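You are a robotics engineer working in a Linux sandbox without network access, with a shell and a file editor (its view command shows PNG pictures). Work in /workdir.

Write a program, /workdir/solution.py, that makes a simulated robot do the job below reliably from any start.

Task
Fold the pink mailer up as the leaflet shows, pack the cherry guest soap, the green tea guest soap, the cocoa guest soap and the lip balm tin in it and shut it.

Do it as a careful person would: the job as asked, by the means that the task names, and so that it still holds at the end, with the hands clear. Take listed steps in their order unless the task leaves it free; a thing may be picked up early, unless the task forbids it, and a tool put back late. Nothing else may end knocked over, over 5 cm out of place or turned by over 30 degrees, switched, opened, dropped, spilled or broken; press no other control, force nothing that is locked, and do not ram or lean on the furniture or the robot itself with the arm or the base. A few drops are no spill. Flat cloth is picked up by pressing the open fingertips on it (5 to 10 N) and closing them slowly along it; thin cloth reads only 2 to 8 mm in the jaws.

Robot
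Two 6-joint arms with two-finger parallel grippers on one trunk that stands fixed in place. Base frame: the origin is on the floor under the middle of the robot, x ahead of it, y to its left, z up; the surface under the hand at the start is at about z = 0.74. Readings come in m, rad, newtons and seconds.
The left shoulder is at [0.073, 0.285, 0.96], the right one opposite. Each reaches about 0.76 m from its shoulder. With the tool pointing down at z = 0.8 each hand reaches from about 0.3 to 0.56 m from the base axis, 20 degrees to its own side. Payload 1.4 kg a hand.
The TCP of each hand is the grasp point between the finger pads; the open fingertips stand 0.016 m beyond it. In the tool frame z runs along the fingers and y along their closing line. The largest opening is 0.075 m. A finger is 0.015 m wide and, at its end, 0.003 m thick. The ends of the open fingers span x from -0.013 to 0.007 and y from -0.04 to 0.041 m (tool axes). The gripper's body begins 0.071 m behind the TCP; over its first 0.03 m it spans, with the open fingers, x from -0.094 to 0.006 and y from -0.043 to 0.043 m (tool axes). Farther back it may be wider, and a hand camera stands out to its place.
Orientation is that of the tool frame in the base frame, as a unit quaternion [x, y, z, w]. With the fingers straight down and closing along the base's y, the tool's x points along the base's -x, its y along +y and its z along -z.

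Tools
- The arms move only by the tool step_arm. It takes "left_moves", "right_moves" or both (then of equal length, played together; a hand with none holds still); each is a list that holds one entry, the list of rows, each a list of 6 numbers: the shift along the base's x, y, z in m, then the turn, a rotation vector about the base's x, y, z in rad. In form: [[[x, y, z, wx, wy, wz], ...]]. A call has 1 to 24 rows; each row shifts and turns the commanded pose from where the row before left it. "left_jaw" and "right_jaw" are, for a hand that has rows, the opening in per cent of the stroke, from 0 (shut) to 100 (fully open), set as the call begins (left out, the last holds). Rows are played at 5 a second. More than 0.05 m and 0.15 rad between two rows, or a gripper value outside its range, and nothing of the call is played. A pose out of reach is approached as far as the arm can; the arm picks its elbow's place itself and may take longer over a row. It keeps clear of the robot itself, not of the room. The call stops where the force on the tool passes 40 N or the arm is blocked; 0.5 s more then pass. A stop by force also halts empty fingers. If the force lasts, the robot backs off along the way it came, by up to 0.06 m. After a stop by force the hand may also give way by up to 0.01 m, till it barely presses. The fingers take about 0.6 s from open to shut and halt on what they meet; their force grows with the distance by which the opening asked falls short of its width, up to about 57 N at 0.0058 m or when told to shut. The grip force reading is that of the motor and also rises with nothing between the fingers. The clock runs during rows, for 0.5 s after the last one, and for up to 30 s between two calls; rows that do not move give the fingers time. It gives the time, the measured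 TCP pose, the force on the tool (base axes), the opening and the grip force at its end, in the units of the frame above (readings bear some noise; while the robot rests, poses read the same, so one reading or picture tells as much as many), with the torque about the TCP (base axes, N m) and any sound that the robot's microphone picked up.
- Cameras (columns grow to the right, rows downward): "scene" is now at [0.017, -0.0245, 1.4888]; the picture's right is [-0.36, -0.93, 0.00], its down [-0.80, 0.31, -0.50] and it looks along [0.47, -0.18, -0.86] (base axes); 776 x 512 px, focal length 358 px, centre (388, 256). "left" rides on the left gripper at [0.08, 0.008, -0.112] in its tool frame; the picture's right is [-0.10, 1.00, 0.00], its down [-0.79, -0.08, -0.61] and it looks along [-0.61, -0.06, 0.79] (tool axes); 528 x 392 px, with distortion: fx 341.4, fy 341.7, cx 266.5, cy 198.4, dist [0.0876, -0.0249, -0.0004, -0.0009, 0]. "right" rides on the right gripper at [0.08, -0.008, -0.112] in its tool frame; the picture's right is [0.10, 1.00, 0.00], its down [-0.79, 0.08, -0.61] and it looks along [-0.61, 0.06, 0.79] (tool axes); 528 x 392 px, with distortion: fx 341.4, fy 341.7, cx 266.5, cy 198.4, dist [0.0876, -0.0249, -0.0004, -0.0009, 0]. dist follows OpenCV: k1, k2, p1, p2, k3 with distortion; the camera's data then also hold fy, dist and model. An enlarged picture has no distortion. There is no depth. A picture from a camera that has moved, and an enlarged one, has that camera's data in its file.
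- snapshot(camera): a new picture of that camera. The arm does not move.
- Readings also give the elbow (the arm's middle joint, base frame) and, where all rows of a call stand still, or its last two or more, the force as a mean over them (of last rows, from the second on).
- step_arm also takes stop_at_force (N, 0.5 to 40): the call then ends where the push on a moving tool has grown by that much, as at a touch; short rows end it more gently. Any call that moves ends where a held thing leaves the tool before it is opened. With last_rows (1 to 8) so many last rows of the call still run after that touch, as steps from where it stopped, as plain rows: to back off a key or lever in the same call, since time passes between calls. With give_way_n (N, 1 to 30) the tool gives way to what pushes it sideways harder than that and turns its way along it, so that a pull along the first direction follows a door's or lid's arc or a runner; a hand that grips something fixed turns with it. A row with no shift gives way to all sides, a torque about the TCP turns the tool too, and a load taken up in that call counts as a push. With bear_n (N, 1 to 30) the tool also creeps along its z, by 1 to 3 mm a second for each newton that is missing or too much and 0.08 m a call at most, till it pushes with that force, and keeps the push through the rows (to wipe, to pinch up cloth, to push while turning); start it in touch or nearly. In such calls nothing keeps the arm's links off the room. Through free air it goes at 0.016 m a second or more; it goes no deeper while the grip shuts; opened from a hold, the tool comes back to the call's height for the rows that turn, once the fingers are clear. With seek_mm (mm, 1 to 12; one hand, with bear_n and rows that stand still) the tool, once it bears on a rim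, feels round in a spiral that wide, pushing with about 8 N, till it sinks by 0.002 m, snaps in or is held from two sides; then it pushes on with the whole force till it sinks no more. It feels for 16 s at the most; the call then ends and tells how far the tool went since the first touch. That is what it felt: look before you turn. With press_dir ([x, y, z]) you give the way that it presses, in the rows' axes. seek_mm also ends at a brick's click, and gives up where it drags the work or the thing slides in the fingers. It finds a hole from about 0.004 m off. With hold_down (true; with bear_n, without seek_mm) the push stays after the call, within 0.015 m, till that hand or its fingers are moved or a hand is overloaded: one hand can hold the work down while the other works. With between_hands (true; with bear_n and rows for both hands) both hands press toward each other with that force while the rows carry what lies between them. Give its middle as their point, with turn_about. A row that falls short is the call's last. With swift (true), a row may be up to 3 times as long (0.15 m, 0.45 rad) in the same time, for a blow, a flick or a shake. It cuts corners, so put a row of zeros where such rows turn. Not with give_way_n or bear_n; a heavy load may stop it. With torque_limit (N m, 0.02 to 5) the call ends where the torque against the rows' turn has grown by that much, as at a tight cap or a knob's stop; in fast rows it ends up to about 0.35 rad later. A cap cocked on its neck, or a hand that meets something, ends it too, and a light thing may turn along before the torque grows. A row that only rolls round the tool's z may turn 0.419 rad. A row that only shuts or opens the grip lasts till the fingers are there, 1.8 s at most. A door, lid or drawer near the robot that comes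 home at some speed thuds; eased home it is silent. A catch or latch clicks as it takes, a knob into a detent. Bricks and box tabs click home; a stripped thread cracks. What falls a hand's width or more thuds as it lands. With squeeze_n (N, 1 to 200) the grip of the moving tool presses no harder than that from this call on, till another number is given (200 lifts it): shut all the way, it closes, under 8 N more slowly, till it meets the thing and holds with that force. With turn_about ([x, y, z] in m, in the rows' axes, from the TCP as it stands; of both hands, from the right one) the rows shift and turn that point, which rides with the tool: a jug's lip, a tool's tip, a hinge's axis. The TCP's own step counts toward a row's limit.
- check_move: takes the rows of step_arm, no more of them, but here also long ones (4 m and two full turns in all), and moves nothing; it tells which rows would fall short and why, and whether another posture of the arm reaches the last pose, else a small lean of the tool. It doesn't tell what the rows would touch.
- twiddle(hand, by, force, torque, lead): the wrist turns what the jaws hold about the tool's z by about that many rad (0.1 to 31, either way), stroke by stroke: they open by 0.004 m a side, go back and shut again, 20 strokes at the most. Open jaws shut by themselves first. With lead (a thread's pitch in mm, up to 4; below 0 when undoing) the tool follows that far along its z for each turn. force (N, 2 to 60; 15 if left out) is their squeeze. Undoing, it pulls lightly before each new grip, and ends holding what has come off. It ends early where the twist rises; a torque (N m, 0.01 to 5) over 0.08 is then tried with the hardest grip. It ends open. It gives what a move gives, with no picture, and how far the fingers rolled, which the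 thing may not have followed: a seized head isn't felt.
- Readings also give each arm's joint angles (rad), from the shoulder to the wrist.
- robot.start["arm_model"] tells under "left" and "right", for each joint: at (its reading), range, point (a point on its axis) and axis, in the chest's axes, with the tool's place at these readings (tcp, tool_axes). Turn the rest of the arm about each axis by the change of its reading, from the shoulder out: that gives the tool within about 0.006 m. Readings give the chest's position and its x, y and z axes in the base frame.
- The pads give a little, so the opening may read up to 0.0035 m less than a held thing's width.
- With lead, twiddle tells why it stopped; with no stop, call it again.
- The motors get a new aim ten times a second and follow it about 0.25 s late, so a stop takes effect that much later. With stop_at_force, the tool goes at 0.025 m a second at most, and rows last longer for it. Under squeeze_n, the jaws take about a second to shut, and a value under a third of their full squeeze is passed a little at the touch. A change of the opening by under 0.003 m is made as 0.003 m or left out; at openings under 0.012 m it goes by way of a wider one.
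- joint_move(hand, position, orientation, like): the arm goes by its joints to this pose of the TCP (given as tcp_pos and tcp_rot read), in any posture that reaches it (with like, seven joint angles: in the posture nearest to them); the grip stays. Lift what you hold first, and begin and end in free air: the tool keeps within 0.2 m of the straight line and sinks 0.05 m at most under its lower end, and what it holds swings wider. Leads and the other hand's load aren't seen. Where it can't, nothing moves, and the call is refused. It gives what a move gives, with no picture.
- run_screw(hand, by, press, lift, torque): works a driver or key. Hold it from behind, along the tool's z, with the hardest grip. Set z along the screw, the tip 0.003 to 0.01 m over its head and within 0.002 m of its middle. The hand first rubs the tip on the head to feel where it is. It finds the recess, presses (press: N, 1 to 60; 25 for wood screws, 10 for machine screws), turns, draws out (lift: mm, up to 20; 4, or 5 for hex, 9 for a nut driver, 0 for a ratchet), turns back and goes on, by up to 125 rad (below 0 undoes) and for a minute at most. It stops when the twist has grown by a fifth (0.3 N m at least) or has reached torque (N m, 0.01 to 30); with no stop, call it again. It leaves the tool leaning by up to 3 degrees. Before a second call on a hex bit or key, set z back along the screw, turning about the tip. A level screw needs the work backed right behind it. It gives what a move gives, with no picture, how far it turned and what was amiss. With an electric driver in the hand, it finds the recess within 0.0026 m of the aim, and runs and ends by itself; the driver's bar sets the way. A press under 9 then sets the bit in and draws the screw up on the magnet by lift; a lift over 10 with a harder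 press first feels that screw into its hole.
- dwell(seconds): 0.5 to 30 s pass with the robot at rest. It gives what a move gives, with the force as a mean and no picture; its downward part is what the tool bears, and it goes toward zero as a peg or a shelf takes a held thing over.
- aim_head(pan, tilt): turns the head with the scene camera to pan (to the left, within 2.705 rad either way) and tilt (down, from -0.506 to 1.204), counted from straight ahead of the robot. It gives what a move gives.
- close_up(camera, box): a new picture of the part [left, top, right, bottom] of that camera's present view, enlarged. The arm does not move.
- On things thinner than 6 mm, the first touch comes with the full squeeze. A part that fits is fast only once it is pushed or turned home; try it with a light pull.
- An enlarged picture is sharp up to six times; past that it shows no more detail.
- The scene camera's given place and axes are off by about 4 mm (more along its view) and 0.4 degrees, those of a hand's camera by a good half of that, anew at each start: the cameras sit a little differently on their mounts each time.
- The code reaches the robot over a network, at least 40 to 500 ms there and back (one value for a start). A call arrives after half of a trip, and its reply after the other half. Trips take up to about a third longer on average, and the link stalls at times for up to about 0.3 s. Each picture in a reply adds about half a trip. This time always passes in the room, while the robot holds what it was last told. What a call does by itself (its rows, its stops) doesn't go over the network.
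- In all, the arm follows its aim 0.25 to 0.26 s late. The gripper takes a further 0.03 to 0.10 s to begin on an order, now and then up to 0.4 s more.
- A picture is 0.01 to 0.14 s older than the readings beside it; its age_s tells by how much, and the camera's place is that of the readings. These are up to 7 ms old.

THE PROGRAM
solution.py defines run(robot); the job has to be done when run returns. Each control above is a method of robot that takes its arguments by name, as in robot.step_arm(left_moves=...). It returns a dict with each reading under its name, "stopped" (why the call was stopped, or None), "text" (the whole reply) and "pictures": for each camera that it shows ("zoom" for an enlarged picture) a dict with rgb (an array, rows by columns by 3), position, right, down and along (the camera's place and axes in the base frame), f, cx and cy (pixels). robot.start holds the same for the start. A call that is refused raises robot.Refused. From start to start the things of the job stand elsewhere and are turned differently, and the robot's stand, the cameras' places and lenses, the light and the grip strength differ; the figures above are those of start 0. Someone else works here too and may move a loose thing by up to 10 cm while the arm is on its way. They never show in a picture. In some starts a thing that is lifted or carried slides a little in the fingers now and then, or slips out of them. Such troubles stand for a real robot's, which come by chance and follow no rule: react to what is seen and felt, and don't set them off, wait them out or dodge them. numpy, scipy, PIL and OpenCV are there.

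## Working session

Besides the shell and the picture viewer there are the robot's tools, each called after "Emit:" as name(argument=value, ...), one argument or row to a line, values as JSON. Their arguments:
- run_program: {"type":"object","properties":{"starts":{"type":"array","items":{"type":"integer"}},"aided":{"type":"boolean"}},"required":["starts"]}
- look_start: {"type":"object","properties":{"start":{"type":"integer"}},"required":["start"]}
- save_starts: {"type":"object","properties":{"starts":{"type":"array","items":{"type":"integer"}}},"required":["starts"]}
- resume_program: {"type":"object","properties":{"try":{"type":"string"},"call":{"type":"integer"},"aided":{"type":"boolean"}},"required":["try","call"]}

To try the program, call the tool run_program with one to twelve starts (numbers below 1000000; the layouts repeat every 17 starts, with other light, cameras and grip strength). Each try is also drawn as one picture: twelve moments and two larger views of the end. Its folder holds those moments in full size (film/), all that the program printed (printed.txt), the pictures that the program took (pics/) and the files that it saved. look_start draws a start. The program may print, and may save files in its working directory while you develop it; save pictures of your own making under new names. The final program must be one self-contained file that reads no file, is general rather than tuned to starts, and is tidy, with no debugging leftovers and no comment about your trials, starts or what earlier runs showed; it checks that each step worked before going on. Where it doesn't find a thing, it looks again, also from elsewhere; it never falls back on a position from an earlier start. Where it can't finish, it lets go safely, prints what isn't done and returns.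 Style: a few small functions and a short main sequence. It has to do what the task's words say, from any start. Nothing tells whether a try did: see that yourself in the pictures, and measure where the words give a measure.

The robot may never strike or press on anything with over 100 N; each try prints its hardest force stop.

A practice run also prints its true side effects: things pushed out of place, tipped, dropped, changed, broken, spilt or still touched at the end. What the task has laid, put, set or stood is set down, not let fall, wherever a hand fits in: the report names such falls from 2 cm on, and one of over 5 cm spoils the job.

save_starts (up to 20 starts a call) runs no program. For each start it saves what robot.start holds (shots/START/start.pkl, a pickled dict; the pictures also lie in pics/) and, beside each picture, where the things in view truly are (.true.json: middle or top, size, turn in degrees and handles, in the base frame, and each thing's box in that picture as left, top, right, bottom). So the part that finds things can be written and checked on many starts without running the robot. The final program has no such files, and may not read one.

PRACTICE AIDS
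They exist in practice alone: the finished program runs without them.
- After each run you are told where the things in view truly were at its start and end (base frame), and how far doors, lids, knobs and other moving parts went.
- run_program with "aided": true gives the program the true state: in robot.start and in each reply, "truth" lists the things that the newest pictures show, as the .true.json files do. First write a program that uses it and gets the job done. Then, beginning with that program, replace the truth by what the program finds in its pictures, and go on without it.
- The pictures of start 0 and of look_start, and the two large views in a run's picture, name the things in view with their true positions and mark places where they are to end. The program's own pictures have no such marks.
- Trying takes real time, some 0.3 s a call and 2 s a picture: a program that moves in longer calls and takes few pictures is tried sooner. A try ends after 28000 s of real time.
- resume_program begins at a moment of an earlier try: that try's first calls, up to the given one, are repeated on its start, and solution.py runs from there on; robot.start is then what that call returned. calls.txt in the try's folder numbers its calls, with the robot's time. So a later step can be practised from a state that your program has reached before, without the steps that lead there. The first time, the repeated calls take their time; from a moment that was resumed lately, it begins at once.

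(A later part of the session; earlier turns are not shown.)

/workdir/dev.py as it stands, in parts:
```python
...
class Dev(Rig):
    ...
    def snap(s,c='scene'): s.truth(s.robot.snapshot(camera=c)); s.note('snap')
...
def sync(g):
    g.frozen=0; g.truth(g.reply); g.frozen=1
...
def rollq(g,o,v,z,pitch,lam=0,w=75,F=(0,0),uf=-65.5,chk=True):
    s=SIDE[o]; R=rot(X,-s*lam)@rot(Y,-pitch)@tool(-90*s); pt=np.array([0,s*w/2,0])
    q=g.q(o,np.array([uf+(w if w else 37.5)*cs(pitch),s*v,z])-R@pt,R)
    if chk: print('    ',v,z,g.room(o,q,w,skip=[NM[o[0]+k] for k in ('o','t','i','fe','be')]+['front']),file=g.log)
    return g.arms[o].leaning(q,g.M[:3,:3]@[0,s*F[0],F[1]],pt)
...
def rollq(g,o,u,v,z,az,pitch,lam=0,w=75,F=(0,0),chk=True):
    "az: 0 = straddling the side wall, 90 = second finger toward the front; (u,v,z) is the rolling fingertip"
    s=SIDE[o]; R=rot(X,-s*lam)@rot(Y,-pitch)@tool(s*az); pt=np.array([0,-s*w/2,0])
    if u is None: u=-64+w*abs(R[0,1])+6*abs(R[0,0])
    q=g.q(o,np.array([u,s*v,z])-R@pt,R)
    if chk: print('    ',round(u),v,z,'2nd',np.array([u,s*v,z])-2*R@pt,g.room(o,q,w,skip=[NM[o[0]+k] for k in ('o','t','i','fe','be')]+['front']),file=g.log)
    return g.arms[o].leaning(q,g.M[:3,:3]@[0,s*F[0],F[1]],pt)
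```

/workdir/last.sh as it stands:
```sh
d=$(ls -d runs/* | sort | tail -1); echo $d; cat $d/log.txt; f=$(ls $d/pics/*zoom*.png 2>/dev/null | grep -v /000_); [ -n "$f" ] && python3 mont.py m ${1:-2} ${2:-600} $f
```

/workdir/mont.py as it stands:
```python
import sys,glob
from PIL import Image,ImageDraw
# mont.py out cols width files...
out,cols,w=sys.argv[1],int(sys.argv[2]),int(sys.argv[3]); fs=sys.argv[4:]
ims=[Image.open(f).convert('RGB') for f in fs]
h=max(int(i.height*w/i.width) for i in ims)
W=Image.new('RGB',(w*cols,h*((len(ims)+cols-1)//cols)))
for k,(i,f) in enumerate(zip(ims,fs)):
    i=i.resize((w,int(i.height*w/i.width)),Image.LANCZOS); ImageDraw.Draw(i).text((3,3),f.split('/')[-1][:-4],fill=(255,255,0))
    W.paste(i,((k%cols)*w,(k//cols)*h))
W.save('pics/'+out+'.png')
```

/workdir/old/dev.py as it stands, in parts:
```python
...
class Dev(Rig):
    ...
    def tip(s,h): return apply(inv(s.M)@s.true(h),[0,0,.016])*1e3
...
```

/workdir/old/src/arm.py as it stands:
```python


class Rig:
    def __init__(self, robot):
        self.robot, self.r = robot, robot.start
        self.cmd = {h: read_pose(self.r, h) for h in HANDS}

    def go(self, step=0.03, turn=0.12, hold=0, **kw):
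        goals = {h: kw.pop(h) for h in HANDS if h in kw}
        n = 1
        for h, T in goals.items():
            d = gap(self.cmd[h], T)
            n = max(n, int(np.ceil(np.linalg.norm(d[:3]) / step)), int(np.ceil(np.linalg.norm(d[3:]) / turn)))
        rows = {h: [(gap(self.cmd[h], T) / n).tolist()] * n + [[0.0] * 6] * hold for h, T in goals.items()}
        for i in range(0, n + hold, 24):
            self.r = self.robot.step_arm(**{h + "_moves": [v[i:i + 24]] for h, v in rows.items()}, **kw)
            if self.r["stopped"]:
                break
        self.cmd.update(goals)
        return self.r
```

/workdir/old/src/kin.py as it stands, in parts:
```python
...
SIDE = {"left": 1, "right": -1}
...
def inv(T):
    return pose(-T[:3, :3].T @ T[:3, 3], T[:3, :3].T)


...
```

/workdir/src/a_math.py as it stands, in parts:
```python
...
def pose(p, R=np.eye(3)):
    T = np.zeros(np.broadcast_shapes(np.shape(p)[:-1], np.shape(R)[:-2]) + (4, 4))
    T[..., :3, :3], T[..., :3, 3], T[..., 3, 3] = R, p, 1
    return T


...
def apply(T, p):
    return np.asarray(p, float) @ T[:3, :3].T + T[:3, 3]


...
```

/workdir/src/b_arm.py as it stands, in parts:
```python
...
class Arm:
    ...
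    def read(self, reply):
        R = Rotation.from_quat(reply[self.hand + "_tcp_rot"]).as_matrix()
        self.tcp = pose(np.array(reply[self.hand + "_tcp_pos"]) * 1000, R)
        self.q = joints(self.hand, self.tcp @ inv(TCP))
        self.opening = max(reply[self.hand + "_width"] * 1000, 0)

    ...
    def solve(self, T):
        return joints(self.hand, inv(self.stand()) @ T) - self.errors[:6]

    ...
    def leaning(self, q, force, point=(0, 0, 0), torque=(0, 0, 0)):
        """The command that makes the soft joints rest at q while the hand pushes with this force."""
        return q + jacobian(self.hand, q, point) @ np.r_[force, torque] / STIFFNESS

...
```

Emit:
resume_program(
  try="runs/080_start14",
  call=128,
  aided=true,
)

```text
start 14: the program ran to its end; ended at 216 s after 18 calls; force stops 0; side effects: mailer right back ear is still touched; picture: runs/090_start14/film.png
truly, at the start (base frame, m): pink mailer middle [0.412, -0.109, 0.741], turned -109.0 degrees; cherry guest soap middle [0.509, 0.232, 0.757], turned 64.0 degrees; pink mailer inside top [0.416, -0.11, 0.743], turned -109.0 degrees; green tea guest soap middle [0.419, 0.276, 0.757], turned 64.0 degrees; cocoa guest soap middle [0.371, -0.4, 0.757], turned -90.0 degrees; lip balm tin middle [0.471, -0.4, 0.757], turned -90.0 degrees; pink mailer right outer wall middle [0.367, -0.236, 0.741], turned to 0.0 degrees (shut 90.0, open 0.0); pink mailer right wall top middle [0.356, -0.269, 0.741], turned to 0.0 degrees (shut 90.0, open 0.0); pink mailer right inner wall middle [0.344, -0.302, 0.741], turned to 0.0 degrees (shut 90.0, open 0.0); pink mailer right back ear middle [0.458, -0.261, 0.741], turned to 0.0 degrees (shut 90.0, open 0.0); pink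 mailer right front ear middle [0.28, -0.199, 0.741], turned to -0.0 degrees (shut 90.0, open 0.0); sample board middle [0.421, -0.4, 0.744], turned -90.0 degrees; pink mailer back wall middle [0.502, -0.14, 0.741], turned to -0.0 degrees (shut 90.0, open 0.0); pink mailer front wall middle [0.322, -0.077, 0.741], turned to 0.0 degrees (shut 90.0, open 0.0); pink mailer right lid wing middle [0.554, -0.281, 0.741], turned to 0.0 degrees (shut 90.0, open 0.0); pink mailer left front ear middle [0.365, 0.044, 0.741], turned to -0.0 degrees (shut 90.0, open 0.0)
truly, at the end (base frame, m): pink mailer middle [0.418, -0.1, 0.742], turned -109.0 degrees; green tea guest soap middle [0.419, 0.276, 0.757], turned 64.0 degrees; cocoa guest soap middle [0.371, -0.4, 0.757], turned -90.0 degrees; lip balm tin middle [0.471, -0.4, 0.757], turned -90.0 degrees; pink mailer right back ear middle [0.419, -0.223, 0.772], turned to 54.1 degrees (shut 90.0, open 0.0); pink mailer right outer wall middle [0.374, -0.227, 0.744], turned to 3.8 degrees (shut 90.0, open 0.0); pink mailer left inner wall middle [0.457, 0.013, 0.814], turned to 49.5 degrees (shut 90.0, open 0.0); pink mailer right wall top middle [0.363, -0.26, 0.746], turned to 1.0 degrees (shut 90.0, open 0.0); pink mailer left lid wing middle [0.516, -0.011, 0.868], turned to 0.2 degrees (shut 90.0, open 0.0); pink mailer left wall top middle [0.465, 0.037, 0.793], turned to 45.1 degrees (shut 90.0, open 0.0); pink mailer right inner wall middle [0.352, -0.292, 0.749], turned to 1.1 degrees (shut 90.0, open 0.0); pink mailer right front ear middle [0.321, -0.191, 0.779], turned to 51.5 degrees (shut 90.0, open 0.0); pink mailer left outer wall middle [0.458, 0.018, 0.766], turned to 49.4 degrees (shut 90.0, open 0.0);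 pink mailer right lid wing middle [0.441, -0.23, 0.868], turned to 1.3 degrees (shut 90.0, open 0.0); pink mailer left front ear middle [0.398, 0.023, 0.782], turned to 69.9 degrees (shut 90.0, open 0.0); pink mailer lid middle [0.479, -0.121, 0.867], turned to -0.4 degrees (shut 90.0, open 0.0)
truly, parts that move: pink mailer right outer wall turns from 90 (shut) to 0 (open) degrees: 0 at the start, 0 to 4.5 on the way, 3.8 at the end; pink mailer right wall top turns from 90 (shut) to 0 (open) degrees: 0 at the start, 0 to 1 on the way, 1 at the end; pink mailer right inner wall turns from 90 (shut) to 0 (open) degrees: 0 at the start, 0 to 1.1 on the way, 1.1 at the end; pink mailer right back ear turns from 90 (shut) to 0 (open) degrees: 0 at the start, 0 to 55.7 on the way, 54.1 at the end; pink mailer right front ear turns from 90 (shut) to 0 (open) degrees: -0 at the start, -0 to 51.6 on the way, 51.5 at the end; pink mailer back wall turns from 90 (shut) to 0 (open) degrees: -0 at the start, -0 to 89.8 on the way, 89.8 at the end; pink mailer front wall turns from 90 (shut) to 0 (open) degrees: 0 at the start, 0 to 85.2 on the way, 84.3 at the end; pink mailer right lid wing turns from 90 (shut) to 0 (open) degrees: 0 at the start, 0 to 1.3 on the way, 1.3 at the end
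```

```bash
cd /workdir && sh last.sh 2 700 | cut -c1-220
```

```text
runs/090_start14
129 press r[  26.1 -127.1   26.4] P[  0.5   0.5 -11.3] w2.1/60  M([0.415, -0.1, 0.741], -107.0, 0)
130  l[-47.4  70.7  34.7] P[-1.4  1.3  0.9] w75.0/0 rbe=55.2 ro=4.3 li=32.2 lt=91.9 lo=87.8 F=84.7 M([0.415, -0.1, 0.741], -108.0, 0)
         [87.8, 91.9, 32.2] palm [-68.8  66.2 119.1] pitch 13.0
131 straddle l[-17.5  95.6  40. ] P[-0.7  1.9  1.6] w75.0/0 lt=89.3 li=34.7 F=84.3
         [87.7, 89.3, 34.7] palm [-65.4  97.9 112.8] pitch 29.4
132 slide l[33.3 94.  56.8] P[ 0.1  0.6 -0.6] w75.0/0 lt=80.6 rbe=54.6 li=29 lo=86.7 lfe=89 M([0.417, -0.099, 0.742], -108.0, 0)
         [86.7, 80.6, 29.0] palm [-38.5  95.1 106.3] pitch 51.4
133  l[34.4 88.3 49.7] P[-1.4  1.2 -0.7] w62.1/0 lt=79.7 li=37.6 M([0.417, -0.099, 0.741], -108.0, 0)
         [87.1, 79.7, 37.6] palm [-38.1  90.3  98.2] pitch 52.3
134  l[34.6 84.6 45.9] P[-0.3  1.1 -2.1] w46.2/0 li=44.8 lo=87.5
         [87.5, 79.8, 44.8] palm [-38.1  86.9  93.9] pitch 52.6
135  l[35.4 90.7 44.3] P[ 2.1 -0.3 -4.4] w29.1/2 lt=82.2 li=58.7 lo=89.3 lfe=91.3
         [89.3, 82.2, 58.7] palm [-37.4  91.   92.4] pitch 52.6
136 shut l[37.  95.8 44.3] P[ 0.2  0.  -1.5] w13.7/47 lt=79.1 li=88.1 lo=90.4 lfe=91.9 M([0.418, -0.099, 0.742], -109.0, 0)
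         [90.4, 79.1, 88.1] palm [-36.   96.4  92. ] pitch 52.9
137 ease l[37.1 95.7 44.3] P[-0.1  0.1 -1.2] w13.7/35 li=88.7
         [90.4, 78.7, 88.7] palm [-35.9  96.4  92. ] pitch 52.9
138 N5 l[36.9 96.  43.5] P[ 2.4 -0.1 -4.8] w13.5/34 lt=77.9 li=89.9 M([0.418, -0.099, 0.741], -109.0, 0)
         [90.4, 77.9, 89.9] palm [-36.2  96.9  91.2] pitch 52.9
139 N9 l[36.2 96.1 42.4] P[ 4.1 -0.2 -9.1] w13.2/32 lt=76.6 li=91.9 M([0.418, -0.1, 0.741], -109.0, 0)
         [90.4, 76.6, 91.9] palm [-37.1  97.   89.7] pitch 53.2
140 N13 l[35.6 95.6 40.9] P[  6.1  -0.4 -13.5] w13.0/32 lt=75.8 li=93.2
         [90.4, 75.8, 93.2] palm [-37.7  96.4  88. ] pitch 53.3
141 N16 l[36.  96.9 40. ] P[  6.8  -0.6 -16.4] w12.6/34 lt=74.5 rbe=54.1 li=95.4
         [90.4, 74.5, 95.4] palm [-37.7  97.3  86.7] pitch 53.7
142  l[38.6 96.8 45.2] P[ 1.2 -0.4 -2. ] w12.3/32 lt=73.4 li=97.3 M([0.418, -0.1, 0.742], -109.0, 0)
143 open l[38.4 95.8 45.4] P[ 1.4 -0.3 -2.2] w30.3/0 lt=70.2 li=79.8 lo=88.3 ro=3.8 lfe=89.2
144 snap  
145 up l[ 32.3  96.7 103.9] P[-1.9  0.4  1.3] w30.3/0 li=49.5 lt=45.1 lo=49.5 lfe=70 LID=-0.4
146 snap  
```

```bash
cd /workdir; cat > solution.py <<'E'
exec(open('/workdir/dev.py').read())
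def run(robot):
    g=Dev(robot,14,('090_start14',132)); o='left'; h='right'; arm=g.arms[o]; s=SIDE[o]; sync(g); a=g.arms[h]
    P=lambda *k,**kw:rollq(g,o,*k,chk=False,**kw)
    def S(): T=inv(g.M)@arm.tip(); print('        ',[g.seen.get('left '+k) for k in ('outer','top','inner')],'palm',apply(T,[6,0,-87]),'pitch',np.degrees(np.arccos(-T[2,2])).round(1),file=g.log)
    for v,z,w in ((60,38,66),(64,31,56),(70,26,44),(77,23,33),(77,23,33)):
        g.go(o,P(24,v,z,0,50,0,w)+(arm.aim-arm.q),jaw=w,step=8); S()
    sync(g)
    g.go(o,P(24,95,23,0,50,0,10)+(arm.aim-arm.q)*.5,jaw=5,step=6,rest=3,tag='shut'); S()
    g.go(o,arm.q,jaw=8.3,rest=5,tag='ease'); S()
    q0=arm.q; T0=arm.tip()
    for dz,N in ((6,5),(10,9),(13,13),(15,16)):
        g.go(o,arm.leaning(arm.solve(pose([0,0,-dz])@T0),[0,0,-N],[6,0,-60]),step=4,turn=.03,rest=1,tag=f'N{N}'); S()
        if g.angles['left top']>87: break
    g.go(o,arm.q); g.go(o,jaw=30,rest=3,tag='open');  g.snap()
    g.go(o,arm.solve(pose([0,0,70])@arm.tip()),tag='up'); g.snap()
E
```

```text
(no output)
```

Emit:
resume_program(
  try="runs/090_start14",
  call=132,
  aided=true,
)

```text
start 14: the program ran to its end; ended at 219 s after 16 calls; force stops 0; side effects: mailer right back ear is still touched; mailer left inner is still touched; picture: runs/091_start14/film.png
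truly, at the start (base frame, m): pink mailer middle [0.412, -0.109, 0.741], turned -109.0 degrees; cherry guest soap middle [0.509, 0.232, 0.757], turned 64.0 degrees; pink mailer inside top [0.416, -0.11, 0.743], turned -109.0 degrees; green tea guest soap middle [0.419, 0.276, 0.757], turned 64.0 degrees; cocoa guest soap middle [0.371, -0.4, 0.757], turned -90.0 degrees; lip balm tin middle [0.471, -0.4, 0.757], turned -90.0 degrees; pink mailer right outer wall middle [0.367, -0.236, 0.741], turned to 0.0 degrees (shut 90.0, open 0.0); pink mailer right wall top middle [0.356, -0.269, 0.741], turned to 0.0 degrees (shut 90.0, open 0.0); pink mailer right inner wall middle [0.344, -0.302, 0.741], turned to 0.0 degrees (shut 90.0, open 0.0); pink mailer right back ear middle [0.458, -0.261, 0.741], turned to 0.0 degrees (shut 90.0, open 0.0); pink mailer right front ear middle [0.28, -0.199, 0.741], turned to -0.0 degrees (shut 90.0, open 0.0); sample board middle [0.421, -0.4, 0.744], turned -90.0 degrees; pink mailer back wall middle [0.502, -0.14, 0.741], turned to -0.0 degrees (shut 90.0, open 0.0); pink mailer front wall middle [0.322, -0.077, 0.741], turned to 0.0 degrees (shut 90.0, open 0.0); pink mailer right lid wing middle [0.554, -0.281, 0.741], turned to 0.0 degrees (shut 90.0, open 0.0); pink mailer left front ear middle [0.365, 0.044, 0.741], turned to -0.0 degrees (shut 90.0, open 0.0)
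truly, at the end (base frame, m): pink mailer middle [0.418, -0.1, 0.742], turned -109.0 degrees; green tea guest soap middle [0.419, 0.276, 0.757], turned 64.0 degrees; cocoa guest soap middle [0.371, -0.4, 0.757], turned -90.0 degrees; lip balm tin middle [0.471, -0.4, 0.757], turned -90.0 degrees; pink mailer left inner wall middle [0.446, -0.018, 0.812], turned to 56.9 degrees (shut 90.0, open 0.0); pink mailer right back ear middle [0.419, -0.223, 0.772], turned to 54.4 degrees (shut 90.0, open 0.0); pink mailer left wall top middle [0.456, 0.013, 0.805], turned to 42.2 degrees (shut 90.0, open 0.0); pink mailer right outer wall middle [0.374, -0.228, 0.744], turned to 3.7 degrees (shut 90.0, open 0.0); pink mailer right wall top middle [0.363, -0.261, 0.746], turned to 1.0 degrees (shut 90.0, open 0.0); pink mailer left outer wall middle [0.454, 0.006, 0.772], turned to 74.2 degrees (shut 90.0, open 0.0); pink mailer left front ear middle [0.406, 0.013, 0.779], turned to 83.4 degrees (shut 90.0, open 0.0); pink mailer right front ear middle [0.33, -0.194, 0.777], turned to 51.6 degrees (shut 90.0, open 0.0); pink mailer left lid wing middle [0.516, -0.011, 0.868], turned to 0.2 degrees (shut 90.0, open 0.0); pink mailer right inner wall middle [0.352, -0.293, 0.749], turned to 1.1 degrees (shut 90.0, open 0.0); pink mailer right lid wing middle [0.441, -0.23, 0.868], turned to 1.3 degrees (shut 90.0, open 0.0); pink mailer lid middle [0.479, -0.121, 0.867], turned to -0.4 degrees (shut 90.0, open 0.0)
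truly, parts that move: pink mailer right outer wall turns from 90 (shut) to 0 (open) degrees: 0 at the start, 0 to 4.5 on the way, 3.7 at the end; pink mailer right wall top turns from 90 (shut) to 0 (open) degrees: 0 at the start, 0 to 1 on the way, 1 at the end; pink mailer right inner wall turns from 90 (shut) to 0 (open) degrees: 0 at the start, 0 to 1.1 on the way, 1.1 at the end; pink mailer right back ear turns from 90 (shut) to 0 (open) degrees: 0 at the start, 0 to 55.7 on the way, 54.4 at the end; pink mailer right front ear turns from 90 (shut) to 0 (open) degrees: -0 at the start, -0 to 51.6 on the way, 51.6 at the end; pink mailer back wall turns from 90 (shut) to 0 (open) degrees: -0 at the start, -0 to 90.1 on the way, 90.1 at the end; pink mailer front wall turns from 90 (shut) to 0 (open) degrees: 0 at the start, 0 to 85.2 on the way, 84.3 at the end; pink mailer right lid wing turns from 90 (shut) to 0 (open) degrees: 0 at the start, 0 to 1.3 on the way, 1.3 at the end
```

```bash
cd /workdir && sh last.sh 2 700 | cut -c1-220
```

```text
runs/091_start14
133  l[32.7 88.3 50. ] P[-1.3  1.3 -0.5] w66.1/0 lt=79.8 li=36.9 M([0.417, -0.099, 0.741], -108.0, 0)
         [87.0, 79.8, 36.9] palm [-39.6  89.8  98.6] pitch 52.2
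134  l[28.6 88.1 37.9] P[-1.2  1.6 -1.3] w56.1/0 li=50.4 lt=80.7 lo=87.8
         [87.8, 80.7, 50.4] palm [-43.1  89.1  87.6] pitch 51.3
135  l[25.5 90.5 28.3] P[-1.   1.7 -2. ] w44.2/0 li=63.6 lo=88.3
         [88.3, 81.1, 63.6] palm [-45.5  90.8  79. ] pitch 50.6
136  l[20.6 93.3 18.1] P[-0.4  1.6 -2.6] w33.3/0 li=75.7 lo=88.7 lt=82
         [88.7, 82.0, 75.7] palm [-49.4  93.1  70.2] pitch 49.4
137  l[19.3 94.5 16.9] P[ 0.6  1.4 -3.1] w33.3/0 li=76.7
         [88.7, 82.3, 76.7] palm [-50.1  93.9  69.6] pitch 48.9
138 shut l[ 21.4 101.5  18.9] P[ 1.6  0.3 -1.6] w8.5/41 lo=90.2 li=111.5 lt=68.5 lfe=89.8 M([0.417, -0.1, 0.741], -109.0, 0)
         [90.2, 68.5, 111.5] palm [-48.  100.5  71.8] pitch 48.7
139 ease l[ 21.5 100.5  18.6] P[0.  0.1 0.1] w8.5/40 
         [90.2, 68.5, 111.5] palm [-47.8  99.5  71.6] pitch 48.7
140 N5 l[20.1 99.8 17.2] P[ 3.2 -0.2 -6.6] w8.5/41 
         [90.1, 68.5, 111.5] palm [-49.   99.   70.3] pitch 48.5
141 N9 l[ 19.5 100.   15.7] P[  4.5  -0.1 -10.2] w8.5/40 B=90
         [90.2, 68.5, 111.5] palm [-49.4  99.5  69.2] pitch 48.2
142 N13 l[ 18.9 100.   14.4] P[  5.8  -0.2 -14.4] w8.5/41 
         [90.2, 68.6, 111.4] palm [-49.9  99.5  68. ] pitch 48.1
143 N16 l[18.1 99.7 13.7] P[  7.   -0.2 -17.8] w8.5/40 
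         [90.2, 68.7, 111.4] palm [-50.6  99.2  67.4] pitch 48.0
144  l[21.1 99.  18.6] P[ 1.  -0.3 -1.5] w8.5/41 ro=3.8
145 open l[21.3 98.  19.2] P[ 1.4 -0.2 -2.1] w29.5/0 lo=89.1 li=98.3 M([0.417, -0.1, 0.742], -109.0, 0)
146 snap  
147 up l[16.9 95.4 78.5] P[-2.6  0.8  2.4] w29.5/0 li=56.9 lt=42.2 lo=74.2 lfe=83.4 LID=-0.4 M([0.418, -0.1, 0.742], -109.0, 0)
148 snap  
```

```bash
cd /workdir; cat > solution.py <<'E'
exec(open('/workdir/dev.py').read())
def run(robot):
    g=Dev(robot,14,('091_start14',137)); o='left'; h='right'; arm=g.arms[o]; s=SIDE[o]; sync(g); a=g.arms[h]
    P=lambda *k,**kw:rollq(g,o,*k,chk=False,**kw)
    def S(): T=inv(g.M)@arm.tip(); print('        ',[g.seen.get('left '+k) for k in ('outer','top','inner')],'palm',apply(T,[6,0,-87]),'pitch',np.degrees(np.arccos(-T[2,2])).round(1),file=g.log)
    g.go(o,P(22,95,21,0,50,0,10)+(arm.aim-arm.q)*.5,jaw=12,step=6,rest=3,tag='shut'); S()
    g.go(o,arm.q,jaw=8.5,rest=5,tag='ease'); S()
    q0=arm.q; T0=arm.tip()
    for dz,N in ((4,4),(8,8),(12,12),(14,15)):
        g.go(o,arm.leaning(arm.solve(pose([0,0,-dz])@T0),[0,0,-N],[6,0,-70]),step=4,turn=.03,rest=1,tag=f'N{N}'); S()
        if g.angles['left top']>87: break
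    g.go(o,arm.q); g.go(o,jaw=30,rest=3,tag='open');  g.snap()
    g.go(o,arm.solve(pose([0,0,70])@arm.tip()),tag='up'); g.snap()
E
```

```text
(no output)
```

Emit:
resume_program(
  try="runs/091_start14",
  call=137,
  aided=true,
)

```text
start 14: the program ran to its end; ended at 218 s after 11 calls; force stops 0; side effects: mailer right back ear is still touched; picture: runs/092_start14/film.png
truly, at the start (base frame, m): pink mailer middle [0.412, -0.109, 0.741], turned -109.0 degrees; cherry guest soap middle [0.509, 0.232, 0.757], turned 64.0 degrees; pink mailer inside top [0.416, -0.11, 0.743], turned -109.0 degrees; green tea guest soap middle [0.419, 0.276, 0.757], turned 64.0 degrees; cocoa guest soap middle [0.371, -0.4, 0.757], turned -90.0 degrees; lip balm tin middle [0.471, -0.4, 0.757], turned -90.0 degrees; pink mailer right outer wall middle [0.367, -0.236, 0.741], turned to 0.0 degrees (shut 90.0, open 0.0); pink mailer right wall top middle [0.356, -0.269, 0.741], turned to 0.0 degrees (shut 90.0, open 0.0); pink mailer right inner wall middle [0.344, -0.302, 0.741], turned to 0.0 degrees (shut 90.0, open 0.0); pink mailer right back ear middle [0.458, -0.261, 0.741], turned to 0.0 degrees (shut 90.0, open 0.0); pink mailer right front ear middle [0.28, -0.199, 0.741], turned to -0.0 degrees (shut 90.0, open 0.0); sample board middle [0.421, -0.4, 0.744], turned -90.0 degrees; pink mailer back wall middle [0.502, -0.14, 0.741], turned to -0.0 degrees (shut 90.0, open 0.0); pink mailer front wall middle [0.322, -0.077, 0.741], turned to 0.0 degrees (shut 90.0, open 0.0); pink mailer right lid wing middle [0.554, -0.281, 0.741], turned to 0.0 degrees (shut 90.0, open 0.0); pink mailer left front ear middle [0.365, 0.044, 0.741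], turned to -0.0 degrees (shut 90.0, open 0.0)
truly, at the end (base frame, m): pink mailer middle [0.417, -0.1, 0.741], turned -108.0 degrees; green tea guest soap middle [0.419, 0.276, 0.757], turned 64.0 degrees; cocoa guest soap middle [0.371, -0.4, 0.757], turned -90.0 degrees; lip balm tin middle [0.471, -0.4, 0.757], turned -90.0 degrees; pink mailer left wall top middle [0.449, -0.005, 0.806], turned to 69.4 degrees (shut 90.0, open 0.0); pink mailer right back ear middle [0.419, -0.223, 0.772], turned to 54.7 degrees (shut 90.0, open 0.0); pink mailer right outer wall middle [0.374, -0.228, 0.744], turned to 4.0 degrees (shut 90.0, open 0.0); pink mailer right wall top middle [0.363, -0.261, 0.746], turned to 1.0 degrees (shut 90.0, open 0.0); pink mailer left inner wall middle [0.448, -0.009, 0.776], turned to 109.2 degrees (shut 90.0, open 0.0); pink mailer left outer wall middle [0.45, -0.002, 0.773], turned to 89.9 degrees (shut 90.0, open 0.0); pink mailer right front ear middle [0.337, -0.198, 0.774], turned to 51.6 degrees (shut 90.0, open 0.0); pink mailer left front ear middle [0.412, 0.007, 0.775], turned to 89.6 degrees (shut 90.0, open 0.0); pink mailer left lid wing middle [0.515, -0.011, 0.868], turned to 0.2 degrees (shut 90.0, open 0.0); pink mailer right inner wall middle [0.353, -0.293, 0.75], turned to 1.1 degrees (shut 90.0, open 0.0); pink mailer right lid wing middle [0.441, -0.23, 0.868], turned to 1.3 degrees (shut 90.0, open 0.0); pink mailer lid middle [0.478, -0.121, 0.867], turned to -0.4 degrees (shut 90.0, open 0.0)
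truly, parts that move: pink mailer right outer wall turns from 90 (shut) to 0 (open) degrees: 0 at the start, 0 to 4.5 on the way, 4 at the end; pink mailer right wall top turns from 90 (shut) to 0 (open) degrees: 0 at the start, 0 to 1 on the way, 1 at the end; pink mailer right inner wall turns from 90 (shut) to 0 (open) degrees: 0 at the start, 0 to 1.1 on the way, 1.1 at the end; pink mailer right back ear turns from 90 (shut) to 0 (open) degrees: 0 at the start, 0 to 55.7 on the way, 54.7 at the end; pink mailer right front ear turns from 90 (shut) to 0 (open) degrees: -0 at the start, -0 to 51.6 on the way, 51.6 at the end; pink mailer back wall turns from 90 (shut) to 0 (open) degrees: -0 at the start, -0 to 89.9 on the way, 89.9 at the end; pink mailer front wall turns from 90 (shut) to 0 (open) degrees: 0 at the start, 0 to 85.2 on the way, 84.3 at the end; pink mailer right lid wing turns from 90 (shut) to 0 (open) degrees: 0 at the start, 0 to 1.3 on the way, 1.3 at the end
```

```bash
cd /workdir && sh last.sh 2 700 | cut -c1-220
```

```text
runs/092_start14
138 shut l[20.1 99.4 18.2] P[ 1.2  0.7 -0.6] w13.3/15 lo=89.9 li=104.2 lt=70.4 lfe=90.3 M([0.417, -0.1, 0.741], -108.0, 0)
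         [89.9, 70.4, 104.2] palm [-49.1  99.1  71.3] pitch 48.6
139 ease l[20.1 99.9 18.8] P[0. 0. 0.] w8.4/49 li=110.3 lt=69.8 lfe=89.6 M([0.417, -0.1, 0.742], -108.0, 0) STOP stopped in row 5 (left hand): the held thing left the tool; the commanded pose is now the measured one
         [90.0, 69.8, 110.3] palm [-49.2  99.6  71.7] pitch 48.7
140 N4 l[19.3 98.9 17.5] P[ 2.4 -0.1 -4.8] w8.4/49 
         [90.0, 69.7, 110.3] palm [-49.8  98.7  70.7] pitch 48.4
141 N8 l[18.6 99.3 16. ] P[ 4.  -0.1 -8.7] w8.4/49 
         [90.0, 69.8, 110.3] palm [-50.2  99.2  69.6] pitch 48.2
142 N12 l[18.1 99.9 14.8] P[  5.3  -0.1 -12.4] w8.4/49 
         [90.0, 69.8, 110.2] palm [-50.6 100.   68.5] pitch 48.1
143 N15 l[17.6 99.7 13.9] P[  6.6  -0.2 -15.8] w8.4/49 
         [90.0, 69.9, 110.2] palm [-51.   99.8  67.7] pitch 47.9
144  l[19.8 98.4 18.7] P[ 1.6 -0.3 -2.4] w8.4/49  M([0.417, -0.1, 0.741], -108.0, 0)
145 open l[20.1 98.5 18.8] P[ 1.5 -0.3 -2.2] w30.4/0 li=109.2
146 snap  
147 up l[ 15.4 100.   77.9] P[-2.5  0.3  2.7] w30.4/0 LID=-0.4
148 snap  
```

```bash
cd /workdir; cat > solution.py <<'E'
exec(open('/workdir/dev.py').read())
def run(robot):
    g=Dev(robot,14,('092_start14',138)); o='left'; h='right'; arm=g.arms[o]; s=SIDE[o]; sync(g); a=g.arms[h]
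    def S(): T=inv(g.M)@arm.tip(); print('        ',[g.seen.get('left '+k) for k in ('outer','top','inner')],'palm',apply(T,[6,0,-87]),'pitch',np.degrees(np.arccos(-T[2,2])).round(1),file=g.log)
    g.go(o,arm.q,jaw=17,rest=3,tag='ease'); S()
    q0=arm.q; T0=arm.tip()
    for dz,N in ((5,2),(9,5),(11,9),(12,12)):
        g.go(o,arm.leaning(arm.solve(pose([0,0,-dz])@T0),[0,0,-N],[6,0,-87]),step=4,turn=.03,rest=1,tag=f'N{N}'); S()
    g.go(o,jaw=0,rest=6,squeeze_n=20,tag='shut'); S()
    g.go(o,arm.q); g.go(o,jaw=30,rest=3,tag='open');  g.snap()
    g.go(o,arm.solve(pose([0,0,70])@arm.tip()),tag='up'); g.snap()
E
```

```text
(no output)
```

Emit:
resume_program(
  try="runs/092_start14",
  call=138,
  aided=true,
)

```text
start 14: the program ran to its end; ended at 218 s after 11 calls; force stops 0; side effects: mailer right back ear is still touched; mailer left inner is still touched; picture: runs/093_start14/film.png
truly, at the start (base frame, m): pink mailer middle [0.412, -0.109, 0.741], turned -109.0 degrees; cherry guest soap middle [0.509, 0.232, 0.757], turned 64.0 degrees; pink mailer inside top [0.416, -0.11, 0.743], turned -109.0 degrees; green tea guest soap middle [0.419, 0.276, 0.757], turned 64.0 degrees; cocoa guest soap middle [0.371, -0.4, 0.757], turned -90.0 degrees; lip balm tin middle [0.471, -0.4, 0.757], turned -90.0 degrees; pink mailer right outer wall middle [0.367, -0.236, 0.741], turned to 0.0 degrees (shut 90.0, open 0.0); pink mailer right wall top middle [0.356, -0.269, 0.741], turned to 0.0 degrees (shut 90.0, open 0.0); pink mailer right inner wall middle [0.344, -0.302, 0.741], turned to 0.0 degrees (shut 90.0, open 0.0); pink mailer right back ear middle [0.458, -0.261, 0.741], turned to 0.0 degrees (shut 90.0, open 0.0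); pink mailer right front ear middle [0.28, -0.199, 0.741], turned to -0.0 degrees (shut 90.0, open 0.0); sample board middle [0.421, -0.4, 0.744], turned -90.0 degrees; pink mailer back wall middle [0.502, -0.14, 0.741], turned to -0.0 degrees (shut 90.0, open 0.0); pink mailer front wall middle [0.322, -0.077, 0.741], turned to 0.0 degrees (shut 90.0, open 0.0); pink mailer right lid wing middle [0.554, -0.281, 0.741], turned to 0.0 degrees (shut 90.0, open 0.0); pink mailer left front ear middle [0.365, 0.044, 0.741], turned to -0.0 degrees (shut 90.0, open 0.0)
truly, at the end (base frame, m): pink mailer middle [0.417, -0.099, 0.742], turned -109.0 degrees; green tea guest soap middle [0.419, 0.276, 0.757], turned 64.0 degrees; cocoa guest soap middle [0.371, -0.4, 0.757], turned -90.0 degrees; lip balm tin middle [0.471, -0.4, 0.757], turned -90.0 degrees; pink mailer right back ear middle [0.419, -0.223, 0.772], turned to 54.2 degrees (shut 90.0, open 0.0); pink mailer left wall top middle [0.455, 0.011, 0.806], turned to 43.8 degrees (shut 90.0, open 0.0); pink mailer right outer wall middle [0.374, -0.227, 0.744], turned to 3.8 degrees (shut 90.0, open 0.0); pink mailer right wall top middle [0.363, -0.26, 0.746], turned to 1.0 degrees (shut 90.0, open 0.0); pink mailer left outer wall middle [0.453, 0.006, 0.773], turned to 76.0 degrees (shut 90.0, open 0.0); pink mailer left front ear middle [0.405, 0.014, 0.78], turned to 83.7 degrees (shut 90.0, open 0.0); pink mailer right front ear middle [0.329, -0.194, 0.778], turned to 51.6 degrees (shut 90.0, open 0.0); pink mailer left lid wing middle [0.516, -0.011, 0.868], turned to 0.2 degrees (shut 90.0, open 0.0); pink mailer right inner wall middle [0.352, -0.292, 0.749], turned to 1.1 degrees (shut 90.0, open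 0.0); pink mailer right lid wing middle [0.441, -0.229, 0.868], turned to 1.3 degrees (shut 90.0, open 0.0); pink mailer lid middle [0.478, -0.12, 0.867], turned to -0.4 degrees (shut 90.0, open 0.0); pink mailer back wall middle [0.478, -0.12, 0.773], turned to 90.0 degrees (shut 90.0, open 0.0)
truly, parts that move: pink mailer right outer wall turns from 90 (shut) to 0 (open) degrees: 0 at the start, 0 to 4.1 on the way, 3.8 at the end; pink mailer right wall top turns from 90 (shut) to 0 (open) degrees: 0 at the start, 0 to 1 on the way, 1 at the end; pink mailer right inner wall turns from 90 (shut) to 0 (open) degrees: 0 at the start, 0 to 1.1 on the way, 1.1 at the end; pink mailer right back ear turns from 90 (shut) to 0 (open) degrees: 0 at the start, 0 to 54.6 on the way, 54.2 at the end; pink mailer right front ear turns from 90 (shut) to 0 (open) degrees: -0 at the start, -0 to 51.6 on the way, 51.6 at the end; pink mailer back wall turns from 90 (shut) to 0 (open) degrees: -0 at the start, -0 to 90 on the way, 90 at the end; pink mailer front wall turns from 90 (shut) to 0 (open) degrees: 0 at the start, 0 to 0 on the way, 0 at the end; pink mailer right lid wing turns from 90 (shut) to 0 (open) degrees: 0 at the start, 0 to 1.3 on the way, 1.3 at the end
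```

```bash
cd /workdir && sh last.sh 2 700 | cut -c1-220
```

```text
runs/093_start14
139 ease l[20.5 99.4 18.9] P[-0.9  0.3  0.7] w15.4/5 li=100.3 lo=89.4 lt=72.7 lfe=89.6 M([0.417, -0.099, 0.742], -109.0, 0)
         [89.4, 72.7, 100.3] palm [-49.   99.4  71.6] pitch 48.9
140 N2 l[20.  98.9 17.9] P[ 2.5 -0.2 -3.5] w15.3/4  M([0.417, -0.099, 0.741], -109.0, 0)
         [89.4, 72.6, 100.3] palm [-49.5  98.9  70.6] pitch 48.9
141 N5 l[19.4 98.5 17. ] P[ 4.3 -0.3 -7. ] w15.3/5 
         [89.4, 72.6, 100.4] palm [-50.1  98.8  69.8] pitch 48.8
142 N9 l[18.9 98.6 16. ] P[  5.4  -0.3 -10.5] w15.3/4 
         [89.4, 72.7, 100.4] palm [-50.5  98.9  68.8] pitch 48.8
143 N12 l[18.4 98.3 15.3] P[  6.3  -0.2 -13.1] w15.3/5 
         [89.4, 72.7, 100.4] palm [-50.8  98.6  68.3] pitch 48.7
144 shut l[18.4 98.4 15.3] P[  6.2  -0.2 -13.1] w14.5/16 li=101.3 lt=72 lfe=90.2 B=90
         [89.7, 72.0, 101.3] palm [-50.9  98.7  68.3] pitch 48.7
145  l[20.5 99.3 18.8] P[ 0.2 -0.2 -0.3] w14.3/16 li=102.1 lt=71.5 M([0.417, -0.1, 0.741], -109.0, 0)
146 open l[21.3 97.8 19.6] P[-0.   0.  -0.1] w30.1/0 lo=88.9 li=92 lt=71.9 ro=3.8 lfe=89.4 M([0.417, -0.099, 0.742], -109.0, 0)
147 snap  
148 up l[18.5 97.6 79.8] P[-2.   0.5  2.6] w30.1/0 li=51.7 lt=43.8 lo=76.2 lfe=83.8 LID=-0.4
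149 snap  
```

```bash
cd /workdir && cat > solution.py <<'E'
exec(open('/workdir/dev.py').read())
def run(robot):
    g=Dev(robot,14,('093_start14',142)); o='left'; h='right'; arm=g.arms[o]; s=SIDE[o]; sync(g); a=g.arms[h]
    def S(): T=inv(g.M)@arm.tip(); print('        ',[g.seen.get('left '+k) for k in ('outer','top','inner')],'palm',apply(T,[6,0,-87]),'pitch',np.degrees(np.arccos(-T[2,2])).round(1),file=g.log)
    g.go(o,jaw=0,rest=6,squeeze_n=35,tag='shut'); S()
    if arm.opening>10: g.go(o,jaw=0,rest=6,squeeze_n=200,tag='shut'); S()
    g.go(o,jaw=20,rest=4,tag='open'); S()
    g.go(o,arm.q); g.go(o,jaw=30,rest=3,tag='open');  g.snap()
    g.go(o,arm.solve(pose([0,0,70])@arm.tip()),tag='up'); g.snap()
E
```

```text
(no output)
```

Emit:
resume_program(
  try="runs/093_start14",
  call=142,
  aided=true,
)

```text
start 14: the program ran to its end; ended at 218 s after 7 calls; force stops 0; side effects: mailer right back ear is still touched; picture: runs/094_start14/film.png
truly, at the start (base frame, m): pink mailer middle [0.412, -0.109, 0.741], turned -109.0 degrees; cherry guest soap middle [0.509, 0.232, 0.757], turned 64.0 degrees; pink mailer inside top [0.416, -0.11, 0.743], turned -109.0 degrees; green tea guest soap middle [0.419, 0.276, 0.757], turned 64.0 degrees; cocoa guest soap middle [0.371, -0.4, 0.757], turned -90.0 degrees; lip balm tin middle [0.471, -0.4, 0.757], turned -90.0 degrees; pink mailer right outer wall middle [0.367, -0.236, 0.741], turned to 0.0 degrees (shut 90.0, open 0.0); pink mailer right wall top middle [0.356, -0.269, 0.741], turned to 0.0 degrees (shut 90.0, open 0.0); pink mailer right inner wall middle [0.344, -0.302, 0.741], turned to 0.0 degrees (shut 90.0, open 0.0); pink mailer right back ear middle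 [0.458, -0.261, 0.741], turned to 0.0 degrees (shut 90.0, open 0.0); pink mailer right front ear middle [0.28, -0.199, 0.741], turned to -0.0 degrees (shut 90.0, open 0.0); sample board middle [0.421, -0.4, 0.744], turned -90.0 degrees; pink mailer back wall middle [0.502, -0.14, 0.741], turned to -0.0 degrees (shut 90.0, open 0.0); pink mailer front wall middle [0.322, -0.077, 0.741], turned to 0.0 degrees (shut 90.0, open 0.0); pink mailer right lid wing middle [0.554, -0.281, 0.741], turned to 0.0 degrees (shut 90.0, open 0.0); pink mailer left front ear middle [0.365, 0.044, 0.741], turned to -0.0 degrees (shut 90.0, open 0.0)
truly, at the end (base frame, m): pink mailer middle [0.418, -0.099, 0.742], turned -109.0 degrees; green tea guest soap middle [0.419, 0.276, 0.757], turned 64.0 degrees; cocoa guest soap middle [0.371, -0.4, 0.757], turned -90.0 degrees; lip balm tin middle [0.471, -0.4, 0.757], turned -90.0 degrees; pink mailer left wall top middle [0.45, -0.005, 0.806], turned to 69.4 degrees (shut 90.0, open 0.0); pink mailer right back ear middle [0.419, -0.223, 0.772], turned to 54.1 degrees (shut 90.0, open 0.0); pink mailer right outer wall middle [0.374, -0.227, 0.744], turned to 3.7 degrees (shut 90.0, open 0.0); pink mailer right wall top middle [0.363, -0.26, 0.746], turned to 1.0 degrees (shut 90.0, open 0.0); pink mailer left inner wall middle [0.449, -0.008, 0.776], turned to 109.1 degrees (shut 90.0, open 0.0); pink mailer left outer wall middle [0.451, -0.001, 0.773], turned to 89.9 degrees (shut 90.0, open 0.0); pink mailer right front ear middle [0.337, -0.196, 0.774], turned to 51.6 degrees (shut 90.0, open 0.0); pink mailer left front ear middle [0.413, 0.008, 0.775], turned to 89.6 degrees (shut 90.0, open 0.0); pink mailer left lid wing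 middle [0.516, -0.011, 0.868], turned to 0.2 degrees (shut 90.0, open 0.0); pink mailer right inner wall middle [0.352, -0.292, 0.749], turned to 1.1 degrees (shut 90.0, open 0.0); pink mailer right lid wing middle [0.441, -0.229, 0.868], turned to 1.3 degrees (shut 90.0, open 0.0); pink mailer lid middle [0.479, -0.12, 0.867], turned to -0.4 degrees (shut 90.0, open 0.0)
truly, parts that move: pink mailer right outer wall turns from 90 (shut) to 0 (open) degrees: 0 at the start, 0 to 4.1 on the way, 3.7 at the end; pink mailer right wall top turns from 90 (shut) to 0 (open) degrees: 0 at the start, 0 to 1 on the way, 1 at the end; pink mailer right inner wall turns from 90 (shut) to 0 (open) degrees: 0 at the start, 0 to 1.1 on the way, 1.1 at the end; pink mailer right back ear turns from 90 (shut) to 0 (open) degrees: 0 at the start, 0 to 54.6 on the way, 54.1 at the end; pink mailer right front ear turns from 90 (shut) to 0 (open) degrees: -0 at the start, -0 to 51.6 on the way, 51.6 at the end; pink mailer back wall turns from 90 (shut) to 0 (open) degrees: -0 at the start, -0 to 90 on the way, 90 at the end; pink mailer front wall turns from 90 (shut) to 0 (open) degrees: 0 at the start, 0 to 0 on the way, 0 at the end; pink mailer right lid wing turns from 90 (shut) to 0 (open) degrees: 0 at the start, 0 to 1.3 on the way, 1.3 at the end
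```

```bash
cd /workdir && sh last.sh 2 700 | cut -c1-220
```

```text
runs/094_start14
143 shut l[ 17.7 100.4  16. ] P[ 5.1 -0.3 -9.8] w9.2/32 lo=90.1 li=110.7 lt=69.8 M([0.417, -0.1, 0.741], -109.0, 0)
         [90.1, 69.8, 110.7] palm [-51.5  99.2  69.2] pitch 48.5
144 open l[19.1 96.6 16.4] P[  5.1  -0.1 -10.1] w19.9/0 li=109 rbe=54.1 ro=3.8 B=90 M([0.418, -0.099, 0.741], -109.0, 0)
         [89.9, 69.7, 109.0] palm [-50.4  96.1  69. ] pitch 49.0
145  l[21.1 97.1 19.7] P[ 0.4 -0.2 -0.6] w19.8/0 
146 open l[21.1 96.7 19.7] P[ 0.3 -0.1 -0.4] w29.8/0  M([0.418, -0.099, 0.742], -109.0, 0)
147 snap  
148 up l[18.6 97.3 80.5] P[-2.4  0.3  2.3] w29.8/0 LID=-0.4
149 snap  
```

```bash
cd /workdir; cat > solution.py <<'E'
exec(open('/workdir/dev.py').read())
def run(robot):
    g=Dev(robot,14,('091_start14',138)); o='left'; h='right'; arm=g.arms[o]; s=SIDE[o]; sync(g); a=g.arms[h]
    def S(): T=inv(g.M)@arm.tip(); print('        ',[g.seen.get('left '+k) for k in ('outer','top','inner')],'palm',apply(T,[6,0,-87]),'pitch',np.degrees(np.arccos(-T[2,2])).round(1),file=g.log)
    T0=arm.tip(); W=g.M[:3,:3]; w=20
    def Q(dz,f,N):
        q=arm.solve(pose(W@[0,s*(w-9)/2,-dz])@T0)
        return arm.leaning(q,W@[0,s*f,0],[0,-s*w/2,-10])+arm.leaning(q,[0,0,-N],[6,0,-87])-q
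    g.go(o,Q(0,7,0),jaw=w,step=10,rest=3,tag='out'); S()
    for dz,N in ((2,4),(4,8),(5,12),(5,15)):
        g.go(o,Q(dz,7,N),step=4,turn=.03,rest=1,tag=f'N{N}'); S()
        if g.angles['left top']>87: break
    g.go(o,arm.q); g.go(o,jaw=30,rest=3,tag='open');  g.snap()
    g.go(o,arm.solve(pose([0,0,70])@arm.tip()),tag='up'); g.snap()
E
```

```text
(no output)
```

Emit:
resume_program(
  try="runs/091_start14",
  call=138,
  aided=true,
)

```text
start 14: the program ran to its end; ended at 218 s after 10 calls; force stops 0; side effects: mailer right back ear is still touched; mailer left inner is still touched; picture: runs/095_start14/film.png
truly, at the start (base frame, m): pink mailer middle [0.412, -0.109, 0.741], turned -109.0 degrees; cherry guest soap middle [0.509, 0.232, 0.757], turned 64.0 degrees; pink mailer inside top [0.416, -0.11, 0.743], turned -109.0 degrees; green tea guest soap middle [0.419, 0.276, 0.757], turned 64.0 degrees; cocoa guest soap middle [0.371, -0.4, 0.757], turned -90.0 degrees; lip balm tin middle [0.471, -0.4, 0.757], turned -90.0 degrees; pink mailer right outer wall middle [0.367, -0.236, 0.741], turned to 0.0 degrees (shut 90.0, open 0.0); pink mailer right wall top middle [0.356, -0.269, 0.741], turned to 0.0 degrees (shut 90.0, open 0.0); pink mailer right inner wall middle [0.344, -0.302, 0.741], turned to 0.0 degrees (shut 90.0, open 0.0); pink mailer right back ear middle [0.458, -0.261, 0.741], turned to 0.0 degrees (shut 90.0, open 0.0); pink mailer right front ear middle [0.28, -0.199, 0.741], turned to -0.0 degrees (shut 90.0, open 0.0); sample board middle [0.421, -0.4, 0.744], turned -90.0 degrees; pink mailer back wall middle [0.502, -0.14, 0.741], turned to -0.0 degrees (shut 90.0, open 0.0); pink mailer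 front wall middle [0.322, -0.077, 0.741], turned to 0.0 degrees (shut 90.0, open 0.0); pink mailer right lid wing middle [0.554, -0.281, 0.741], turned to 0.0 degrees (shut 90.0, open 0.0); pink mailer left front ear middle [0.365, 0.044, 0.741], turned to -0.0 degrees (shut 90.0, open 0.0)
truly, at the end (base frame, m): pink mailer middle [0.42, -0.093, 0.742], turned -110.0 degrees; green tea guest soap middle [0.419, 0.276, 0.757], turned 64.0 degrees; cocoa guest soap middle [0.371, -0.4, 0.757], turned -90.0 degrees; lip balm tin middle [0.471, -0.4, 0.757], turned -90.0 degrees; pink mailer left wall top middle [0.455, 0.001, 0.806], turned to 69.8 degrees (shut 90.0, open 0.0); pink mailer right back ear middle [0.417, -0.218, 0.772], turned to 51.1 degrees (shut 90.0, open 0.0); pink mailer right outer wall middle [0.372, -0.219, 0.743], turned to 3.5 degrees (shut 90.0, open 0.0); pink mailer right wall top middle [0.36, -0.252, 0.746], turned to 1.0 degrees (shut 90.0, open 0.0); pink mailer left inner wall middle [0.453, -0.004, 0.776], turned to 106.0 degrees (shut 90.0, open 0.0); pink mailer left outer wall middle [0.456, 0.004, 0.773], turned to 89.6 degrees (shut 90.0, open 0.0); pink mailer right front ear middle [0.336, -0.187, 0.774], turned to 51.6 degrees (shut 90.0, open 0.0); pink mailer left front ear middle [0.418, 0.015, 0.775], turned to 89.7 degrees (shut 90.0, open 0.0); pink mailer left lid wing middle [0.52, -0.007, 0.868], turned to 0.2 degrees (shut 90.0, open 0.0); pink mailer right inner wall middle [0.348, -0.283, 0.749], turned to 1.1 degrees (shut 90.0, open 0.0); pink mailer right lid wing middle [0.439, -0.223, 0.868], turned to 1.3 degrees (shut 90.0, open 0.0); pink mailer lid middle [0.48, -0.115, 0.867], turned to -0.4 degrees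 (shut 90.0, open 0.0)
truly, parts that move: pink mailer right outer wall turns from 90 (shut) to 0 (open) degrees: 0 at the start, 0 to 4.1 on the way, 3.5 at the end; pink mailer right wall top turns from 90 (shut) to 0 (open) degrees: 0 at the start, 0 to 1 on the way, 1 at the end; pink mailer right inner wall turns from 90 (shut) to 0 (open) degrees: 0 at the start, 0 to 1.1 on the way, 1.1 at the end; pink mailer right back ear turns from 90 (shut) to 0 (open) degrees: 0 at the start, 0 to 54.6 on the way, 51.1 at the end; pink mailer right front ear turns from 90 (shut) to 0 (open) degrees: -0 at the start, -0 to 51.6 on the way, 51.6 at the end; pink mailer back wall turns from 90 (shut) to 0 (open) degrees: -0 at the start, -0 to 90 on the way, 90 at the end; pink mailer front wall turns from 90 (shut) to 0 (open) degrees: 0 at the start, 0 to 0 on the way, 0 at the end; pink mailer right lid wing turns from 90 (shut) to 0 (open) degrees: 0 at the start, 0 to 1.3 on the way, 1.3 at the end
```

```bash
cd /workdir && sh last.sh 2 700 | cut -c1-220
```

```text
runs/095_start14
139 out l[ 22.  114.7  19. ] P[-1.   5.8  0.4] w20.8/2 lo=89.6 li=105.7 rbe=51.2 lt=70 ro=3.6 M([0.42, -0.093, 0.742], -111.0, 0)
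         [89.6, 70.0, 105.7] palm [-47.6 110.3  71.4] pitch 49.1
140 N4 l[ 21.2 114.7  17.6] P[-0.   6.  -2.8] w20.8/2 B=90 M([0.42, -0.093, 0.741], -110.0, 0)
         [89.7, 69.9, 105.8] palm [-48.3 110.5  70.1] pitch 49.0
141 N8 l[ 20.5 114.7  16.8] P[ 1.1  6.1 -6.3] w20.8/2 
         [89.7, 69.9, 105.9] palm [-48.9 110.5  69.4] pitch 48.9
142 N12 l[ 19.1 114.9  15.1] P[ 2.1  6.2 -9.4] w20.8/2 
         [89.7, 69.9, 105.9] palm [-49.9 110.6  68.2] pitch 48.6
143 N15 l[ 18.2 114.9  14.1] P[  2.7   6.3 -11.9] w20.8/2 
         [89.7, 69.9, 106.0] palm [-50.8 110.5  67.3] pitch 48.5
144  l[ 22.3 111.8  19.9] P[-0.3  0.4 -0.5] w20.8/2 li=106.2
145 open l[ 21.9 110.6  19.6] P[ 0.5  0.4 -1.4] w29.8/0  M([0.42, -0.093, 0.742], -110.0, 0)
146 snap  
147 up l[ 16.8 111.5  78.9] P[-1.9  0.2  1.9] w29.8/0 LID=-0.4
148 snap  
```

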